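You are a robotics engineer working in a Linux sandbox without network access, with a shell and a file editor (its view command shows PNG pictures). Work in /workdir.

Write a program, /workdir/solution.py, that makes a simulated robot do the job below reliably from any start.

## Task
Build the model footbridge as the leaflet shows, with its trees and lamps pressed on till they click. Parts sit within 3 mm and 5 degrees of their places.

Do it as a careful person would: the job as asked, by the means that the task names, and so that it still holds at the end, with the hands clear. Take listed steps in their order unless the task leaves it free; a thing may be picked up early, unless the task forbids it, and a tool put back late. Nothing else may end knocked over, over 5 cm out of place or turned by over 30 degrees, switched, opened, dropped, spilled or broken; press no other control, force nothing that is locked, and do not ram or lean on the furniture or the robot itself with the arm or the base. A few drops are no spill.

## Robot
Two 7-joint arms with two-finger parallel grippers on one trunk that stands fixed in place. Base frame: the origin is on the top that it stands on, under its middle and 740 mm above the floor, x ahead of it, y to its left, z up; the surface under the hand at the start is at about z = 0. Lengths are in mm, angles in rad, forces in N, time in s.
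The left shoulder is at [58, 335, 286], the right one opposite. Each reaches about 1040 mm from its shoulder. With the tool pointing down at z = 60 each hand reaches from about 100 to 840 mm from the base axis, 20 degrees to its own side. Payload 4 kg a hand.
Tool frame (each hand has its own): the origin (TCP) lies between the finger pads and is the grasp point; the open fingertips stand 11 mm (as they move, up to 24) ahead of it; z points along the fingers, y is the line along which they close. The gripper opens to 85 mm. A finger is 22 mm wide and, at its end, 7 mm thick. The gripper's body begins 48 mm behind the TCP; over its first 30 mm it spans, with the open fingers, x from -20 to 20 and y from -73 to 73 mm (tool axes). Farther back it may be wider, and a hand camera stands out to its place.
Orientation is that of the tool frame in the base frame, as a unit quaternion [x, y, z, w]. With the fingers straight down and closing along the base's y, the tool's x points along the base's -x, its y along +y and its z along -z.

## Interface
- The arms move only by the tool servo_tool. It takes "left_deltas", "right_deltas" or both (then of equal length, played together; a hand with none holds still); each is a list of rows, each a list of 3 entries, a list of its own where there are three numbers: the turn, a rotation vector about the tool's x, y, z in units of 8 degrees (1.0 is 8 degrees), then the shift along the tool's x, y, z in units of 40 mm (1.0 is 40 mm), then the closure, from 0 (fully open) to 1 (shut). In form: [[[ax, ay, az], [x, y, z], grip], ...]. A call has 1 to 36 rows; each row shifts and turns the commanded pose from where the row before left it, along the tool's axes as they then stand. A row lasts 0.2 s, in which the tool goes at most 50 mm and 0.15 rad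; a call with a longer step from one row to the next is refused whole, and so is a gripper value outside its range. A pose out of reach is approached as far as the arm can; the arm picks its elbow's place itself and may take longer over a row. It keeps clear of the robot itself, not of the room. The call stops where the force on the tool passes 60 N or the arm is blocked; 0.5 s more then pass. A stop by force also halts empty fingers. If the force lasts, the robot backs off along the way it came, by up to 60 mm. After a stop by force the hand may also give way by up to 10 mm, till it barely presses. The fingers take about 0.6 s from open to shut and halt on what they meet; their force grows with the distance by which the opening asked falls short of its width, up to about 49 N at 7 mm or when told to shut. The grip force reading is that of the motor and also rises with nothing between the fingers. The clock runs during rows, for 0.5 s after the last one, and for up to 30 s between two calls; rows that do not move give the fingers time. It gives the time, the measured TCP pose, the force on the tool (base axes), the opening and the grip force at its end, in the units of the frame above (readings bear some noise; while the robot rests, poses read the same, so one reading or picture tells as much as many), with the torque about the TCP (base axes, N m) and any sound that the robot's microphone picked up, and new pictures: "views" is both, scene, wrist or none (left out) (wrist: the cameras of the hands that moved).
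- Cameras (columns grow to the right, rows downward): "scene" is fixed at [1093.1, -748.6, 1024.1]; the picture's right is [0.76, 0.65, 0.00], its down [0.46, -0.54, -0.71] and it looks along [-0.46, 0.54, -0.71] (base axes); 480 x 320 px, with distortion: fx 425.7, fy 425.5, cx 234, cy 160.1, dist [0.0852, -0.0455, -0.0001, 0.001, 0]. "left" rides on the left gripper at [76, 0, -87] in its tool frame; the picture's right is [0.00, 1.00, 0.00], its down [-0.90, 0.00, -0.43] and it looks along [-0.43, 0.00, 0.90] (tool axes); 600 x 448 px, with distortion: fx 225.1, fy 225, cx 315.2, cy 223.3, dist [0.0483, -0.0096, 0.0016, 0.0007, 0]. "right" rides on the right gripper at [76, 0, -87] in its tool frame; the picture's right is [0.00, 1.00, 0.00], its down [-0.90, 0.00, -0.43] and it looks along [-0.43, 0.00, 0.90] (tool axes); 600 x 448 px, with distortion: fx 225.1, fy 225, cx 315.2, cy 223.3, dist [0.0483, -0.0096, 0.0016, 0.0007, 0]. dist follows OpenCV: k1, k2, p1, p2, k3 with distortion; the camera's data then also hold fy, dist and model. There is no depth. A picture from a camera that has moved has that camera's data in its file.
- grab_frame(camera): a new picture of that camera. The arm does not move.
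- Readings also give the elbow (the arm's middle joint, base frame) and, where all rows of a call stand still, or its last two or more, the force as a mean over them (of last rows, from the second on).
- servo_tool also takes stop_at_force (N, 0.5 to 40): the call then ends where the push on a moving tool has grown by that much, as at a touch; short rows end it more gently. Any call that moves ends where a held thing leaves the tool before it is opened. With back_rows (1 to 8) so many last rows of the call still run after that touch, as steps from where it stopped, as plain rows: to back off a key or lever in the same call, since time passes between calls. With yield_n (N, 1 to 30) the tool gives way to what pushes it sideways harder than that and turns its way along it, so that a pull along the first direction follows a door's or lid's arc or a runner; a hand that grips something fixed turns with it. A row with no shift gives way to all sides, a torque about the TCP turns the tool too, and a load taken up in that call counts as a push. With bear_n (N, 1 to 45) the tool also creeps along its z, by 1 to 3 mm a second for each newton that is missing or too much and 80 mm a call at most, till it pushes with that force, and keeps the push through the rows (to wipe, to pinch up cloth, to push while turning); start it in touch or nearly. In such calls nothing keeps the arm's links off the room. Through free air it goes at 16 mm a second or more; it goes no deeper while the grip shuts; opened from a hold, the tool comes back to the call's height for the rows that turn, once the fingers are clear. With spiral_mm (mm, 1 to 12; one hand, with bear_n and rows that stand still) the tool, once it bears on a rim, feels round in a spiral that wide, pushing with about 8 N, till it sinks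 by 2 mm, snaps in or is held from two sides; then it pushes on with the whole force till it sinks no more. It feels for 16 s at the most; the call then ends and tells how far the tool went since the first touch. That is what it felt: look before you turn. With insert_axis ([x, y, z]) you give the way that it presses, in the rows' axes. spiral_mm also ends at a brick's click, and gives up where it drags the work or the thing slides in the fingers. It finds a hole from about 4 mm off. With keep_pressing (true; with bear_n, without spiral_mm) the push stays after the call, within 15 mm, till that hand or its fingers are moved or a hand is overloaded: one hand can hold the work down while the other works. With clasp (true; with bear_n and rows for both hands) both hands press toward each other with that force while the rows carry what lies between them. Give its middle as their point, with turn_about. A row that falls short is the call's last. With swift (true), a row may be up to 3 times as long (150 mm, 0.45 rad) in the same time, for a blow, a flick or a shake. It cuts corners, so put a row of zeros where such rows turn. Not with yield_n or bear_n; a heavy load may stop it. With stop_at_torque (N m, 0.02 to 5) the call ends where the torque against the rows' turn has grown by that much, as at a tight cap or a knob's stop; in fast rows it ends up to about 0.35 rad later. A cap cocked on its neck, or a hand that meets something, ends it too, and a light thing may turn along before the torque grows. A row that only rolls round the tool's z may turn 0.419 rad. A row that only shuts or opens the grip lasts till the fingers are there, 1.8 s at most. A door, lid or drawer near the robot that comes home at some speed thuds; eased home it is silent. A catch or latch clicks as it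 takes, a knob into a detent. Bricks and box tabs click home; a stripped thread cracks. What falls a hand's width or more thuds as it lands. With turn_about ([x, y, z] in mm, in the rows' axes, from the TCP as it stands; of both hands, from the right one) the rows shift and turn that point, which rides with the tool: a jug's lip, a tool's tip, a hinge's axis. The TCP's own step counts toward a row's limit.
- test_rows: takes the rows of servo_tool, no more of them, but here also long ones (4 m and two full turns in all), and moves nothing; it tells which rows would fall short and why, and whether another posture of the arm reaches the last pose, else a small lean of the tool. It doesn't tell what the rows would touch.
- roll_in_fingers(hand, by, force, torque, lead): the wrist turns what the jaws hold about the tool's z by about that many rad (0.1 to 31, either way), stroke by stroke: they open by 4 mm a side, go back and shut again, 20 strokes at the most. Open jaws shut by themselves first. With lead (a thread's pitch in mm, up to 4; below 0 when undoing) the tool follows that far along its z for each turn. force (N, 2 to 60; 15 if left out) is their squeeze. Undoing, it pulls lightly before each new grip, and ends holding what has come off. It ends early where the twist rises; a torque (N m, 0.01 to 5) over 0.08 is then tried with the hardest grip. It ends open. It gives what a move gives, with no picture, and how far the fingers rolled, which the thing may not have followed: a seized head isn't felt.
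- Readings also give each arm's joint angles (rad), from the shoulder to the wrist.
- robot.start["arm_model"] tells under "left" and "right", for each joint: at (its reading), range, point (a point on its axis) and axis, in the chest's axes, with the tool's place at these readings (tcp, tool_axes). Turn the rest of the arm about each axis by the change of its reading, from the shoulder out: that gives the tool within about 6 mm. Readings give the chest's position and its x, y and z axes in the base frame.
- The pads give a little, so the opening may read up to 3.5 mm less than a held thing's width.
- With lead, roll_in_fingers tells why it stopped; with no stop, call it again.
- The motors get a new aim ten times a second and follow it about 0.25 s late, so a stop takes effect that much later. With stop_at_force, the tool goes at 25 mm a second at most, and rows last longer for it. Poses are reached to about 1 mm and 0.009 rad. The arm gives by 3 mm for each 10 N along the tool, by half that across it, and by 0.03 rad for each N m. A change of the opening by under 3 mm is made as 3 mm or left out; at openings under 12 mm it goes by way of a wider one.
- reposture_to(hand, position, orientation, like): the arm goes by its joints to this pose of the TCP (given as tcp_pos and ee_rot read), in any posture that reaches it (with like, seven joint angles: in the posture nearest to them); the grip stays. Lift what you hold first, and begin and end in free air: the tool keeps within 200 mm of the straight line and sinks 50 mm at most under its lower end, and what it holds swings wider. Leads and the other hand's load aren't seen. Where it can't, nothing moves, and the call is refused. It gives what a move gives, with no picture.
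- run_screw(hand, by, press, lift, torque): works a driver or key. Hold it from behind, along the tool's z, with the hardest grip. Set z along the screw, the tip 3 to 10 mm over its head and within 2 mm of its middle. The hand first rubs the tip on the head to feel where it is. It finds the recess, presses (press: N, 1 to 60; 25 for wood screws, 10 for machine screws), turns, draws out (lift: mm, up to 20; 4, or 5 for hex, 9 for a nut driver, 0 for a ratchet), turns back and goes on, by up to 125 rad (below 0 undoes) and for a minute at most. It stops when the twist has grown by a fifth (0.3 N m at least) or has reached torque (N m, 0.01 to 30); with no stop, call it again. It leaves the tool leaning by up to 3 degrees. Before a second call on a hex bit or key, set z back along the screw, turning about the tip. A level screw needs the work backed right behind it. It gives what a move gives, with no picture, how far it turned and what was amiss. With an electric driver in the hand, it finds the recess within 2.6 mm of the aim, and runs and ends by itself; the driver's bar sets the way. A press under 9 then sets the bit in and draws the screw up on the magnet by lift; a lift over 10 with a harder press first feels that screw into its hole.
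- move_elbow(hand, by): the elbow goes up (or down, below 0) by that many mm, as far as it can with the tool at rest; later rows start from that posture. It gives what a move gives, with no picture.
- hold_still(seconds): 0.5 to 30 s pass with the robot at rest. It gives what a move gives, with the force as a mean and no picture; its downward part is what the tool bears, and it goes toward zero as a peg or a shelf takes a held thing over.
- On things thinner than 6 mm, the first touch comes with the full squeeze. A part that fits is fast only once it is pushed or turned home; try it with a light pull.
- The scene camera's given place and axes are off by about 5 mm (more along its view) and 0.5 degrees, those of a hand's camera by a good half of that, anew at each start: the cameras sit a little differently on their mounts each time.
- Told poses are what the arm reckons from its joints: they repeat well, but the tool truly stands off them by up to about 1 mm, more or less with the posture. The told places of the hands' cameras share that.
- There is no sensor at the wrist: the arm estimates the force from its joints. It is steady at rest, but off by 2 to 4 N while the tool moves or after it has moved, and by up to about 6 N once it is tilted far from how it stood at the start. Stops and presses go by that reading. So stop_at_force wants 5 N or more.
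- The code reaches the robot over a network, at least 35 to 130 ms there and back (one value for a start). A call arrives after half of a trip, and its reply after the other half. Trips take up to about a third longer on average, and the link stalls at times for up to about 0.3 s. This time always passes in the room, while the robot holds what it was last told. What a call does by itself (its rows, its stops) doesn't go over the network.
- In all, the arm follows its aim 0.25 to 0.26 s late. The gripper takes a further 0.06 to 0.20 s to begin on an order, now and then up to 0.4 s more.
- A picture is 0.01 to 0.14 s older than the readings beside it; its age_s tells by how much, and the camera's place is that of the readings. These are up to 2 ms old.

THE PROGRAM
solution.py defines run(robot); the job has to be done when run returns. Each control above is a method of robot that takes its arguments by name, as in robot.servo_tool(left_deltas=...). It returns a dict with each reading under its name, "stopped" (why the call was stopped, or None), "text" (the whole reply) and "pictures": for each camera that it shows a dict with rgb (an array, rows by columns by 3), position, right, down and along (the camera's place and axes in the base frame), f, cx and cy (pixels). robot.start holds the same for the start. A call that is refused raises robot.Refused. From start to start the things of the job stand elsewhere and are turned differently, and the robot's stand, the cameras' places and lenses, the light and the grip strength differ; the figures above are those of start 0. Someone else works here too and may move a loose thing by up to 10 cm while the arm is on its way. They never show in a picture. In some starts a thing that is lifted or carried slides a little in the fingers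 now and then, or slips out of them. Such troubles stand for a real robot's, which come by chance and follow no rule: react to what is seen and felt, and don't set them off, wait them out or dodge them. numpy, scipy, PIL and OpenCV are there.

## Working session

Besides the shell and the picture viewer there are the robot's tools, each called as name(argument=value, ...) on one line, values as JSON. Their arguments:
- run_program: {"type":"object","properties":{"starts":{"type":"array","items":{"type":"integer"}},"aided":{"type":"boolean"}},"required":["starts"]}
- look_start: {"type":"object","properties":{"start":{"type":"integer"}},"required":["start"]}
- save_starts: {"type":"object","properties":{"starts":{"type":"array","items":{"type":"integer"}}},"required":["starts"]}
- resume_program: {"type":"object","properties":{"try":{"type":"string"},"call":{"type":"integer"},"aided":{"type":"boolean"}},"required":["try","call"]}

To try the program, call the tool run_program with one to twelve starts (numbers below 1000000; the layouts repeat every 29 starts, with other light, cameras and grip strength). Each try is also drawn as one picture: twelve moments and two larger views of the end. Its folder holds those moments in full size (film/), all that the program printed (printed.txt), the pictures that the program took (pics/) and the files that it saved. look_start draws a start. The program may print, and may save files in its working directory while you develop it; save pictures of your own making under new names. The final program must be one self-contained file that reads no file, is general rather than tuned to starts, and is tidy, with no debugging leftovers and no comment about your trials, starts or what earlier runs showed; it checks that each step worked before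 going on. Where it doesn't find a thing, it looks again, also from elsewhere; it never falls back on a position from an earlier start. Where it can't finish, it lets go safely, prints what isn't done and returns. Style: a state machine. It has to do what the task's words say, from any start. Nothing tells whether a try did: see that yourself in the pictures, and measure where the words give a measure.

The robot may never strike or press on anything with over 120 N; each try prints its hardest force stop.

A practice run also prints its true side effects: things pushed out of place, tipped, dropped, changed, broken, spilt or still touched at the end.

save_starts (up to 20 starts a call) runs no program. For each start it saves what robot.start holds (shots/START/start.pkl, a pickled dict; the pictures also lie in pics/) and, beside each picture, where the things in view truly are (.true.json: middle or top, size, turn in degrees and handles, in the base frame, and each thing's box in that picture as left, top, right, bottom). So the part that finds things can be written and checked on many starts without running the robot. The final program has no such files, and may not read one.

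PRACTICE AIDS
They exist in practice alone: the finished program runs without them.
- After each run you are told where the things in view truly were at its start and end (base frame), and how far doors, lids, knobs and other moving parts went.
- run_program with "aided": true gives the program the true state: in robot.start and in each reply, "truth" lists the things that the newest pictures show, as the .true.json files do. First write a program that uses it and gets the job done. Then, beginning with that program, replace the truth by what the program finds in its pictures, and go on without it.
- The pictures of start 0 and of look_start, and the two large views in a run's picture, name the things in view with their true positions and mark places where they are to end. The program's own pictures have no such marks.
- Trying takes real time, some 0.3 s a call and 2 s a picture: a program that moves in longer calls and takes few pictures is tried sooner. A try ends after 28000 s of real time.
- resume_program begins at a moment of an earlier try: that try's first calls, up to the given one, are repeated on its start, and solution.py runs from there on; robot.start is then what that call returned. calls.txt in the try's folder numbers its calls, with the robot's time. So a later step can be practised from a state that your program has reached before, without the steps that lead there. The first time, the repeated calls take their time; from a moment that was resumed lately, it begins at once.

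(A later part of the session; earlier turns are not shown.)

run_program(starts=[18,20,22,25,8,10,23,24,26,1])

```text
start 18: the program ran to its end; ended at 54 s after 35 calls; force stops 0; side effects: none; picture: runs/006_start18/film.png
truly, at the start (base frame, mm): bridge baseboard middle [455.0, -70.0, 25.0], turned 90.0 degrees; bridge deck middle [610.0, -70.0, 20.0], turned 90.0 degrees; bridge pier middle [525.0, 195.0, 36.0], turned 90.0 degrees; bridge stair middle [331.0, 328.0, 31.0], turned 11.0 degrees; bridge truss middle [505.0, -380.0, 55.0], turned -180.0 degrees; bridge pier middle [564.0, 265.0, 36.0], turned -39.0 degrees; bridge stair middle [321.0, 272.0, 27.0], turned 56.0 degrees; bridge truss middle [505.0, -435.0, 55.0], turned -180.0 degrees; cross beam middle [354.0, -159.0, 5.0], turned -177.0 degrees; cross beam middle [662.0, -367.0, 17.0], turned 27.0 degrees; cross beam middle [441.0, -341.0, 17.0], turned 53.0 degrees; model street lamp middle [625.0, 105.0, 54.0], turned 90.0 degrees; model tree middle [448.0, 193.0, 27.0], turned -119.0 degrees; model street lamp middle [625.0, 160.0, 54.0], turned 90.0 degrees; model tree middle [487.0, 316.0, 27.0], turned -176.0 degrees; bridge project board middle [525.0, -70.0, 11.0], turned 90.0 degrees
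truly, at the end (base frame, mm): bridge baseboard middle [455.0, -70.0, 25.0], turned 90.0 degrees; bridge deck middle [610.0, -70.0, 20.0], turned 90.0 degrees; bridge pier middle [525.0, 195.0, 36.0], turned 90.0 degrees; bridge stair middle [331.0, 328.0, 31.0], turned 11.0 degrees; bridge truss middle [505.0, -380.0, 55.0], turned -180.0 degrees; bridge pier middle [564.0, 265.0, 36.0], turned -39.0 degrees; bridge stair middle [321.0, 272.0, 27.0], turned 56.0 degrees; bridge truss middle [505.0, -435.0, 55.0], turned -180.0 degrees; cross beam middle [354.0, -159.0, 5.0], turned -177.0 degrees; cross beam middle [662.0, -367.0, 17.0], turned 27.0 degrees; cross beam middle [441.0, -341.0, 17.0], turned 53.0 degrees; model street lamp middle [625.0, 105.0, 54.0], turned 90.0 degrees; model tree middle [448.0, 193.0, 27.0], turned -119.0 degrees; model street lamp middle [625.0, 160.0, 54.0], turned 90.0 degrees; model tree middle [487.0, 316.0, 27.0], turned -176.0 degrees; orange t-shirt middle [180.0, -544.0, 39.0], its own corners (two of the hem, then the upper outer ends) [[185.0, -463.0, 6.0], [203.0, -539.0, 5.0], [82.0, -560.0, 5.0], [253.0, -483.0, 7.0]], the middle of its top edge [128.0, -636.0, 6.0], 17% lying open

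start 20: the program ran to its end; ended at 53 s after 35 calls; force stops 0; side effects: none; picture: runs/006_start20/film.png
truly, at the start (base frame, mm): bridge baseboard middle [455.0, -70.0, 25.0], turned 90.0 degrees; bridge deck middle [610.0, -70.0, 20.0], turned 90.0 degrees; bridge pier middle [497.0, 194.0, 36.0], turned 40.0 degrees; bridge stair middle [427.0, 370.0, 17.0], turned 5.0 degrees; bridge truss middle [505.0, -380.0, 55.0], turned -180.0 degrees; bridge pier middle [572.0, 194.0, 36.0], turned 52.0 degrees; bridge stair middle [323.0, 268.0, 17.0], turned -104.0 degrees; bridge truss middle [505.0, -435.0, 55.0], turned -180.0 degrees; cross beam middle [651.0, -294.0, 17.0], turned -144.0 degrees; cross beam middle [341.0, -134.0, 5.0], turned 179.0 degrees; cross beam middle [560.0, -307.0, 17.0], turned 125.0 degrees; model street lamp middle [625.0, 105.0, 54.0], turned 90.0 degrees; model tree middle [604.0, 258.0, 27.0], turned 57.0 degrees; model street lamp middle [625.0, 160.0, 54.0], turned 90.0 degrees; model tree middle [651.0, 356.0, 15.0], turned 7.0 degrees; bridge project board middle [525.0, -70.0, 11.0], turned 90.0 degrees
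truly, at the end (base frame, mm): bridge baseboard middle [455.0, -70.0, 25.0], turned 90.0 degrees; bridge deck middle [610.0, -70.0, 20.0], turned 90.0 degrees; bridge pier middle [497.0, 194.0, 36.0], turned 40.0 degrees; bridge stair middle [427.0, 370.0, 17.0], turned 5.0 degrees; bridge truss middle [505.0, -380.0, 55.0], turned -180.0 degrees; bridge pier middle [572.0, 194.0, 36.0], turned 52.0 degrees; bridge stair middle [323.0, 268.0, 17.0], turned -104.0 degrees; bridge truss middle [505.0, -435.0, 55.0], turned -180.0 degrees; cross beam middle [651.0, -294.0, 17.0], turned -144.0 degrees; cross beam middle [341.0, -134.0, 5.0], turned 179.0 degrees; cross beam middle [560.0, -307.0, 17.0], turned 125.0 degrees; model street lamp middle [625.0, 105.0, 54.0], turned 90.0 degrees; model tree middle [604.0, 258.0, 27.0], turned 57.0 degrees; model street lamp middle [625.0, 160.0, 54.0], turned 90.0 degrees; model tree middle [651.0, 356.0, 15.0], turned 7.0 degrees; orange t-shirt middle [180.0, -544.0, 39.0], its own corners (two of the hem, then the upper outer ends) [[185.0, -463.0, 6.0], [203.0, -539.0, 5.0], [82.0, -560.0, 5.0], [253.0, -483.0, 7.0]], the middle of its top edge [128.0, -636.0, 6.0], 17% lying open

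start 22: the program ran to its end; ended at 47 s after 29 calls; force stops 0; side effects: none; picture: runs/006_start22/film.png
truly, at the start (base frame, mm): bridge baseboard middle [455.0, -70.0, 25.0], turned 90.0 degrees; bridge deck middle [610.0, -70.0, 20.0], turned 90.0 degrees; bridge pier middle [514.0, 180.0, 36.0], turned -112.0 degrees; bridge stair middle [341.0, 267.0, 32.0], turned -9.0 degrees; bridge truss middle [505.0, -380.0, 55.0], turned 180.0 degrees; bridge pier middle [576.0, 294.0, 36.0], turned -97.0 degrees; bridge stair middle [354.0, 339.0, 34.0], turned 149.0 degrees; bridge truss middle [505.0, -435.0, 55.0], turned 180.0 degrees; cross beam middle [409.0, -329.0, 17.0], turned -58.0 degrees; cross beam middle [651.0, -320.0, 17.0], turned 41.0 degrees; cross beam middle [478.0, -323.0, 17.0], turned 49.0 degrees; model street lamp middle [625.0, 105.0, 54.0], turned 90.0 degrees; model tree middle [478.0, 371.0, 15.0], turned 51.0 degrees; model street lamp middle [625.0, 160.0, 54.0], turned 90.0 degrees; model tree middle [670.0, 378.0, 15.0], turned 21.0 degrees; bridge project board middle [525.0, -70.0, 11.0], turned 90.0 degrees
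truly, at the end (base frame, mm): bridge baseboard middle [455.0, -70.0, 25.0], turned 90.0 degrees; bridge deck middle [610.0, -70.0, 20.0], turned 90.0 degrees; bridge pier middle [514.0, 180.0, 36.0], turned -112.0 degrees; bridge stair middle [341.0, 267.0, 32.0], turned -9.0 degrees; bridge truss middle [505.0, -380.0, 55.0], turned 180.0 degrees; bridge pier middle [576.0, 294.0, 36.0], turned -97.0 degrees; bridge stair middle [354.0, 339.0, 34.0], turned 149.0 degrees; bridge truss middle [505.0, -435.0, 55.0], turned 180.0 degrees; cross beam middle [409.0, -329.0, 17.0], turned -58.0 degrees; cross beam middle [651.0, -320.0, 17.0], turned 41.0 degrees; cross beam middle [478.0, -323.0, 17.0], turned 49.0 degrees; model street lamp middle [625.0, 105.0, 54.0], turned 90.0 degrees; model tree middle [478.0, 371.0, 15.0], turned 51.0 degrees; model street lamp middle [625.0, 160.0, 54.0], turned 90.0 degrees; model tree middle [670.0, 378.0, 15.0], turned 21.0 degrees; orange t-shirt middle [180.0, -544.0, 39.0], its own corners (two of the hem, then the upper outer ends) [[185.0, -463.0, 6.0], [203.0, -539.0, 5.0], [82.0, -560.0, 5.0], [253.0, -483.0, 7.0]], the middle of its top edge [127.0, -636.0, 6.0], 17% lying open

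start 25: the program ran to its end; ended at 55 s after 35 calls; force stops 0; side effects: none; picture: runs/006_start25/film.png
truly, at the start (base frame, mm): bridge baseboard middle [447.0, -153.0, 25.0], turned -86.0 degrees; bridge deck middle [610.0, -70.0, 20.0], turned 90.0 degrees; bridge pier middle [525.0, 195.0, 36.0], turned 90.0 degrees; bridge stair middle [629.0, 361.0, 32.0], turned 40.0 degrees; bridge truss middle [505.0, -380.0, 55.0], turned -180.0 degrees; bridge pier middle [525.0, 275.0, 36.0], turned 90.0 degrees; bridge stair middle [383.0, 208.0, 38.0], turned -60.0 degrees; bridge truss middle [505.0, -435.0, 55.0], turned -180.0 degrees; cross beam middle [673.0, -152.0, 17.0], turned -9.0 degrees; cross beam middle [575.0, -279.0, 17.0], turned -79.0 degrees; cross beam middle [638.0, -253.0, 17.0], turned 4.0 degrees; model street lamp middle [625.0, 105.0, 54.0], turned 90.0 degrees; model tree middle [385.0, 374.0, 15.0], turned 160.0 degrees; model street lamp middle [625.0, 160.0, 54.0], turned 90.0 degrees; model tree middle [671.0, 170.0, 27.0], turned 163.0 degrees; bridge leaflet middle [237.0, -65.0, 133.0], turned 90.0 degrees
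truly, at the end (base frame, mm): bridge baseboard middle [447.0, -153.0, 25.0], turned -86.0 degrees; bridge deck middle [610.0, -70.0, 20.0], turned 90.0 degrees; bridge pier middle [525.0, 195.0, 36.0], turned 90.0 degrees; bridge stair middle [629.0, 361.0, 32.0], turned 40.0 degrees; bridge truss middle [505.0, -380.0, 55.0], turned -180.0 degrees; bridge pier middle [525.0, 275.0, 36.0], turned 90.0 degrees; bridge stair middle [383.0, 208.0, 38.0], turned -60.0 degrees; bridge truss middle [505.0, -435.0, 55.0], turned -180.0 degrees; cross beam middle [673.0, -152.0, 17.0], turned -9.0 degrees; cross beam middle [575.0, -279.0, 17.0], turned -79.0 degrees; cross beam middle [638.0, -253.0, 17.0], turned 4.0 degrees; model street lamp middle [625.0, 105.0, 54.0], turned 90.0 degrees; model tree middle [385.0, 374.0, 15.0], turned 160.0 degrees; model street lamp middle [625.0, 160.0, 54.0], turned 90.0 degrees; model tree middle [671.0, 170.0, 27.0], turned 163.0 degrees; orange t-shirt middle [180.0, -544.0, 39.0], its own corners (two of the hem, then the upper outer ends) [[185.0, -463.0, 6.0], [203.0, -539.0, 5.0], [82.0, -560.0, 5.0], [253.0, -483.0, 7.0]], the middle of its top edge [128.0, -636.0, 6.0], 17% lying open

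start 8: the program ran to its end; ended at 55 s after 35 calls; force stops 0; side effects: none; picture: runs/006_start8/film.png
truly, at the start (base frame, mm): bridge baseboard middle [455.0, -120.0, 25.0], turned 90.0 degrees; bridge deck middle [610.0, -120.0, 20.0], turned 90.0 degrees; bridge pier middle [511.0, 159.0, 36.0], turned -43.0 degrees; bridge stair middle [344.0, 269.0, 26.0], turned 86.0 degrees; bridge truss middle [505.0, -430.0, 55.0], turned 180.0 degrees; bridge pier middle [508.0, 248.0, 36.0], turned 63.0 degrees; bridge stair middle [658.0, 291.0, 35.0], turned 125.0 degrees; bridge truss middle [505.0, -485.0, 55.0], turned 180.0 degrees; cross beam middle [376.0, -347.0, 17.0], turned -101.0 degrees; cross beam middle [568.0, -352.0, 17.0], turned 146.0 degrees; cross beam middle [643.0, -385.0, 17.0], turned -44.0 degrees; model street lamp middle [625.0, 55.0, 54.0], turned 90.0 degrees; model tree middle [498.0, 373.0, 15.0], turned 29.0 degrees; model street lamp middle [625.0, 110.0, 54.0], turned 90.0 degrees; model tree middle [571.0, 306.0, 20.0], turned 154.0 degrees; bridge project board middle [525.0, -120.0, 11.0], turned 90.0 degrees
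truly, at the end (base frame, mm): bridge baseboard middle [455.0, -120.0, 25.0], turned 90.0 degrees; bridge deck middle [610.0, -120.0, 20.0], turned 90.0 degrees; bridge pier middle [511.0, 159.0, 36.0], turned -43.0 degrees; bridge stair middle [344.0, 269.0, 26.0], turned 86.0 degrees; bridge truss middle [505.0, -430.0, 55.0], turned 180.0 degrees; bridge pier middle [508.0, 248.0, 36.0], turned 63.0 degrees; bridge stair middle [658.0, 291.0, 35.0], turned 125.0 degrees; bridge truss middle [505.0, -485.0, 55.0], turned 180.0 degrees; cross beam middle [376.0, -347.0, 17.0], turned -101.0 degrees; cross beam middle [568.0, -352.0, 17.0], turned 146.0 degrees; cross beam middle [643.0, -385.0, 17.0], turned -44.0 degrees; model street lamp middle [625.0, 55.0, 54.0], turned 90.0 degrees; model tree middle [498.0, 373.0, 15.0], turned 29.0 degrees; model street lamp middle [625.0, 110.0, 54.0], turned 90.0 degrees; model tree middle [571.0, 306.0, 20.0], turned 154.0 degrees; orange t-shirt middle [180.0, -594.0, 39.0], its own corners (two of the hem, then the upper outer ends) [[185.0, -513.0, 6.0], [203.0, -589.0, 5.0], [82.0, -610.0, 5.0], [253.0, -533.0, 7.0]], the middle of its top edge [127.0, -686.0, 6.0], 17% lying open

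start 10: the program ran to its end; ended at 58 s after 35 calls; force stops 0; side effects: none; picture: runs/006_start10/film.png
truly, at the start (base frame, mm): bridge baseboard middle [455.0, -70.0, 25.0], turned 90.0 degrees; bridge deck middle [617.0, -131.0, 20.0], turned 104.0 degrees; bridge pier middle [577.0, 270.0, 36.0], turned -80.0 degrees; bridge stair middle [341.0, 246.0, 33.0], turned -162.0 degrees; bridge truss middle [505.0, -380.0, 55.0], turned -180.0 degrees; bridge pier middle [492.0, 266.0, 36.0], turned -13.0 degrees; bridge stair middle [604.0, 361.0, 26.0], turned -28.0 degrees; bridge truss middle [505.0, -435.0, 55.0], turned -180.0 degrees; cross beam middle [423.0, -343.0, 17.0], turned 63.0 degrees; cross beam middle [615.0, -289.0, 17.0], turned 110.0 degrees; cross beam middle [674.0, -347.0, 17.0], turned -107.0 degrees; model street lamp middle [625.0, 105.0, 54.0], turned 90.0 degrees; model tree middle [344.0, 187.0, 22.0], turned 118.0 degrees; model street lamp middle [625.0, 160.0, 54.0], turned 90.0 degrees; model tree middle [682.0, 360.0, 15.0], turned -159.0 degrees; bridge project board middle [525.0, -70.0, 11.0], turned 90.0 degrees
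truly, at the end (base frame, mm): bridge baseboard middle [455.0, -70.0, 25.0], turned 90.0 degrees; bridge deck middle [617.0, -131.0, 20.0], turned 104.0 degrees; bridge pier middle [577.0, 270.0, 36.0], turned -80.0 degrees; bridge stair middle [341.0, 246.0, 33.0], turned -162.0 degrees; bridge truss middle [505.0, -380.0, 55.0], turned -180.0 degrees; bridge pier middle [492.0, 266.0, 36.0], turned -13.0 degrees; bridge stair middle [604.0, 361.0, 26.0], turned -28.0 degrees; bridge truss middle [505.0, -435.0, 55.0], turned -180.0 degrees; cross beam middle [423.0, -343.0, 17.0], turned 63.0 degrees; cross beam middle [615.0, -289.0, 17.0], turned 110.0 degrees; cross beam middle [674.0, -347.0, 17.0], turned -107.0 degrees; model street lamp middle [625.0, 105.0, 54.0], turned 90.0 degrees; model tree middle [344.0, 187.0, 22.0], turned 118.0 degrees; model street lamp middle [625.0, 160.0, 54.0], turned 90.0 degrees; model tree middle [682.0, 360.0, 15.0], turned -159.0 degrees; orange t-shirt middle [180.0, -544.0, 39.0], its own corners (two of the hem, then the upper outer ends) [[185.0, -463.0, 6.0], [203.0, -539.0, 5.0], [82.0, -560.0, 5.0], [253.0, -483.0, 7.0]], the middle of its top edge [128.0, -636.0, 6.0], 17% lying open

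start 23: the program ran to its end; ended at 54 s after 35 calls; force stops 0; side effects: none; picture: runs/006_start23/film.png
truly, at the start (base frame, mm): bridge baseboard middle [455.0, -70.0, 25.0], turned 90.0 degrees; bridge deck middle [610.0, -70.0, 20.0], turned 90.0 degrees; bridge pier middle [557.0, 185.0, 36.0], turned -157.0 degrees; bridge stair middle [442.0, 252.0, 38.0], turned -43.0 degrees; bridge truss middle [505.0, -380.0, 55.0], turned -180.0 degrees; bridge pier middle [546.0, 284.0, 36.0], turned 143.0 degrees; bridge stair middle [446.0, 389.0, 17.0], turned -28.0 degrees; bridge truss middle [505.0, -435.0, 55.0], turned -180.0 degrees; cross beam middle [512.0, -308.0, 17.0], turned 92.0 degrees; cross beam middle [432.0, -326.0, 17.0], turned -121.0 degrees; cross beam middle [666.0, -288.0, 17.0], turned 47.0 degrees; model street lamp middle [625.0, 105.0, 54.0], turned 90.0 degrees; model tree middle [324.0, 272.0, 15.0], turned -148.0 degrees; model street lamp middle [625.0, 160.0, 54.0], turned 90.0 degrees; model tree middle [655.0, 300.0, 27.0], turned 91.0 degrees; bridge project board middle [525.0, -70.0, 11.0], turned 90.0 degrees
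truly, at the end (base frame, mm): bridge baseboard middle [455.0, -70.0, 25.0], turned 90.0 degrees; bridge deck middle [610.0, -70.0, 20.0], turned 90.0 degrees; bridge pier middle [557.0, 185.0, 36.0], turned -157.0 degrees; bridge stair middle [442.0, 252.0, 38.0], turned -43.0 degrees; bridge truss middle [505.0, -380.0, 55.0], turned -180.0 degrees; bridge pier middle [546.0, 284.0, 36.0], turned 143.0 degrees; bridge stair middle [446.0, 389.0, 17.0], turned -28.0 degrees; bridge truss middle [505.0, -435.0, 55.0], turned -180.0 degrees; cross beam middle [512.0, -308.0, 17.0], turned 92.0 degrees; cross beam middle [432.0, -326.0, 17.0], turned -121.0 degrees; cross beam middle [666.0, -288.0, 17.0], turned 47.0 degrees; model street lamp middle [625.0, 105.0, 54.0], turned 90.0 degrees; model tree middle [324.0, 272.0, 15.0], turned -148.0 degrees; model street lamp middle [625.0, 160.0, 54.0], turned 90.0 degrees; model tree middle [655.0, 300.0, 27.0], turned 91.0 degrees; orange t-shirt middle [180.0, -544.0, 39.0], its own corners (two of the hem, then the upper outer ends) [[185.0, -463.0, 6.0], [203.0, -539.0, 5.0], [82.0, -560.0, 5.0], [253.0, -483.0, 7.0]], the middle of its top edge [128.0, -636.0, 6.0], 17% lying open

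start 24: the program ran to its end; ended at 54 s after 35 calls; force stops 0; side effects: none; picture: runs/006_start24/film.png
truly, at the start (base frame, mm): bridge baseboard middle [476.0, -125.0, 25.0], turned 96.0 degrees; bridge deck middle [610.0, -120.0, 20.0], turned 90.0 degrees; bridge pier middle [549.0, 134.0, 36.0], turned -39.0 degrees; bridge stair middle [691.0, 316.0, 26.0], turned -143.0 degrees; bridge truss middle [505.0, -430.0, 55.0], turned 180.0 degrees; bridge pier middle [510.0, 209.0, 36.0], turned 43.0 degrees; bridge stair middle [536.0, 306.0, 32.0], turned 156.0 degrees; bridge truss middle [505.0, -485.0, 55.0], turned 180.0 degrees; cross beam middle [673.0, -181.0, 17.0], turned 23.0 degrees; cross beam middle [678.0, -264.0, 17.0], turned 33.0 degrees; cross beam middle [622.0, -355.0, 17.0], turned 173.0 degrees; model street lamp middle [625.0, 55.0, 54.0], turned 90.0 degrees; model tree middle [425.0, 324.0, 15.0], turned 78.0 degrees; model street lamp middle [625.0, 110.0, 54.0], turned 90.0 degrees; model tree middle [583.0, 239.0, 27.0], turned -177.0 degrees; bridge project board middle [525.0, -120.0, 11.0], turned 90.0 degrees
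truly, at the end (base frame, mm): bridge baseboard middle [476.0, -125.0, 25.0], turned 96.0 degrees; bridge deck middle [610.0, -120.0, 20.0], turned 90.0 degrees; bridge pier middle [549.0, 134.0, 36.0], turned -39.0 degrees; bridge stair middle [691.0, 316.0, 26.0], turned -143.0 degrees; bridge truss middle [505.0, -430.0, 55.0], turned 180.0 degrees; bridge pier middle [510.0, 209.0, 36.0], turned 43.0 degrees; bridge stair middle [536.0, 306.0, 32.0], turned 156.0 degrees; bridge truss middle [505.0, -485.0, 55.0], turned 180.0 degrees; cross beam middle [673.0, -181.0, 17.0], turned 23.0 degrees; cross beam middle [678.0, -264.0, 17.0], turned 33.0 degrees; cross beam middle [622.0, -355.0, 17.0], turned 173.0 degrees; model street lamp middle [625.0, 55.0, 54.0], turned 90.0 degrees; model tree middle [425.0, 324.0, 15.0], turned 78.0 degrees; model street lamp middle [625.0, 110.0, 54.0], turned 90.0 degrees; model tree middle [583.0, 239.0, 27.0], turned -177.0 degrees; orange t-shirt middle [180.0, -594.0, 39.0], its own corners (two of the hem, then the upper outer ends) [[185.0, -513.0, 6.0], [203.0, -589.0, 5.0], [82.0, -610.0, 5.0], [253.0, -533.0, 7.0]], the middle of its top edge [127.0, -686.0, 6.0], 17% lying open

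start 26: the program ran to its end; ended at 48 s after 29 calls; force stops 0; side effects: none; picture: runs/006_start26/film.png
truly, at the start (base frame, mm): bridge baseboard middle [457.0, -65.0, 25.0], turned 91.0 degrees; bridge deck middle [580.0, -113.0, 20.0], turned -90.0 degrees; bridge pier middle [523.0, 201.0, 36.0], turned 91.0 degrees; bridge stair middle [471.0, 351.0, 34.0], turned 110.0 degrees; bridge truss middle [511.0, -374.0, 55.0], turned -179.0 degrees; bridge pier middle [506.0, 260.0, 36.0], turned 46.0 degrees; bridge stair middle [582.0, 362.0, 32.0], turned 161.0 degrees; bridge truss middle [512.0, -429.0, 55.0], turned -179.0 degrees; cross beam middle [450.0, -325.0, 17.0], turned -47.0 degrees; cross beam middle [595.0, -321.0, 17.0], turned 146.0 degrees; cross beam middle [673.0, -177.0, 17.0], turned 162.0 degrees; model street lamp middle [624.0, 113.0, 54.0], turned 91.0 degrees; model tree middle [674.0, 312.0, 27.0], turned 174.0 degrees; model street lamp middle [623.0, 168.0, 54.0], turned 91.0 degrees; model tree middle [673.0, 152.0, 27.0], turned -67.0 degrees; bridge project board middle [527.0, -64.0, 11.0], turned 91.0 degrees
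truly, at the end (base frame, mm): bridge baseboard middle [457.0, -65.0, 25.0], turned 91.0 degrees; bridge deck middle [580.0, -113.0, 20.0], turned -90.0 degrees; bridge pier middle [523.0, 201.0, 36.0], turned 91.0 degrees; bridge stair middle [471.0, 351.0, 34.0], turned 110.0 degrees; bridge truss middle [511.0, -374.0, 55.0], turned -179.0 degrees; bridge pier middle [506.0, 260.0, 36.0], turned 46.0 degrees; bridge stair middle [582.0, 362.0, 32.0], turned 161.0 degrees; bridge truss middle [512.0, -429.0, 55.0], turned -179.0 degrees; cross beam middle [450.0, -325.0, 17.0], turned -47.0 degrees; cross beam middle [595.0, -321.0, 17.0], turned 146.0 degrees; cross beam middle [673.0, -177.0, 17.0], turned 162.0 degrees; model street lamp middle [624.0, 113.0, 54.0], turned 91.0 degrees; model tree middle [674.0, 312.0, 27.0], turned 174.0 degrees; model street lamp middle [623.0, 168.0, 54.0], turned 91.0 degrees; model tree middle [673.0, 152.0, 27.0], turned -67.0 degrees; orange t-shirt middle [180.0, -544.0, 39.0], its own corners (two of the hem, then the upper outer ends) [[185.0, -463.0, 6.0], [203.0, -539.0, 5.0], [82.0, -560.0, 5.0], [253.0, -483.0, 7.0]], the middle of its top edge [128.0, -636.0, 6.0], 17% lying open

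start 1: the program ran to its end; ended at 45 s after 27 calls; force stops 0; side effects: none; picture: runs/006_start1/film.png
truly, at the start (base frame, mm): bridge baseboard middle [405.0, -120.0, 25.0], turned 90.0 degrees; bridge deck middle [564.0, -92.0, 20.0], turned -89.0 degrees; bridge pier middle [464.0, 152.0, 36.0], turned -78.0 degrees; bridge stair middle [550.0, 320.0, 26.0], turned -68.0 degrees; bridge truss middle [455.0, -430.0, 55.0], turned -180.0 degrees; bridge pier middle [496.0, 242.0, 36.0], turned 2.0 degrees; bridge stair middle [347.0, 230.0, 38.0], turned 107.0 degrees; bridge truss middle [455.0, -485.0, 55.0], turned -180.0 degrees; cross beam middle [600.0, -345.0, 17.0], turned -178.0 degrees; cross beam middle [500.0, -236.0, 17.0], turned 6.0 degrees; cross beam middle [346.0, -376.0, 17.0], turned -42.0 degrees; model street lamp middle [575.0, 55.0, 54.0], turned 90.0 degrees; model tree middle [419.0, 212.0, 27.0], turned -138.0 degrees; model street lamp middle [575.0, 110.0, 54.0], turned 90.0 degrees; model tree middle [414.0, 409.0, 15.0], turned 106.0 degrees; bridge leaflet middle [177.0, -40.0, 133.0], turned 91.0 degrees
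truly, at the end (base frame, mm): bridge baseboard middle [405.0, -120.0, 25.0], turned 90.0 degrees; bridge deck middle [564.0, -92.0, 20.0], turned -89.0 degrees; bridge pier middle [464.0, 152.0, 36.0], turned -78.0 degrees; bridge stair middle [550.0, 320.0, 26.0], turned -68.0 degrees; bridge truss middle [455.0, -430.0, 55.0], turned -180.0 degrees; bridge pier middle [496.0, 242.0, 36.0], turned 2.0 degrees; bridge stair middle [347.0, 230.0, 38.0], turned 107.0 degrees; bridge truss middle [455.0, -485.0, 55.0], turned -180.0 degrees; cross beam middle [600.0, -345.0, 17.0], turned -178.0 degrees; cross beam middle [500.0, -236.0, 17.0], turned 6.0 degrees; cross beam middle [346.0, -376.0, 17.0], turned -42.0 degrees; model street lamp middle [575.0, 55.0, 54.0], turned 90.0 degrees; model tree middle [419.0, 212.0, 27.0], turned -138.0 degrees; model street lamp middle [575.0, 110.0, 54.0], turned 90.0 degrees; model tree middle [414.0, 409.0, 15.0], turned 106.0 degrees; orange t-shirt middle [130.0, -594.0, 39.0], its own corners (two of the hem, then the upper outer ends) [[135.0, -513.0, 6.0], [153.0, -589.0, 5.0], [32.0, -610.0, 5.0], [203.0, -533.0, 7.0]], the middle of its top edge [78.0, -686.0, 6.0], 17% lying open
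```

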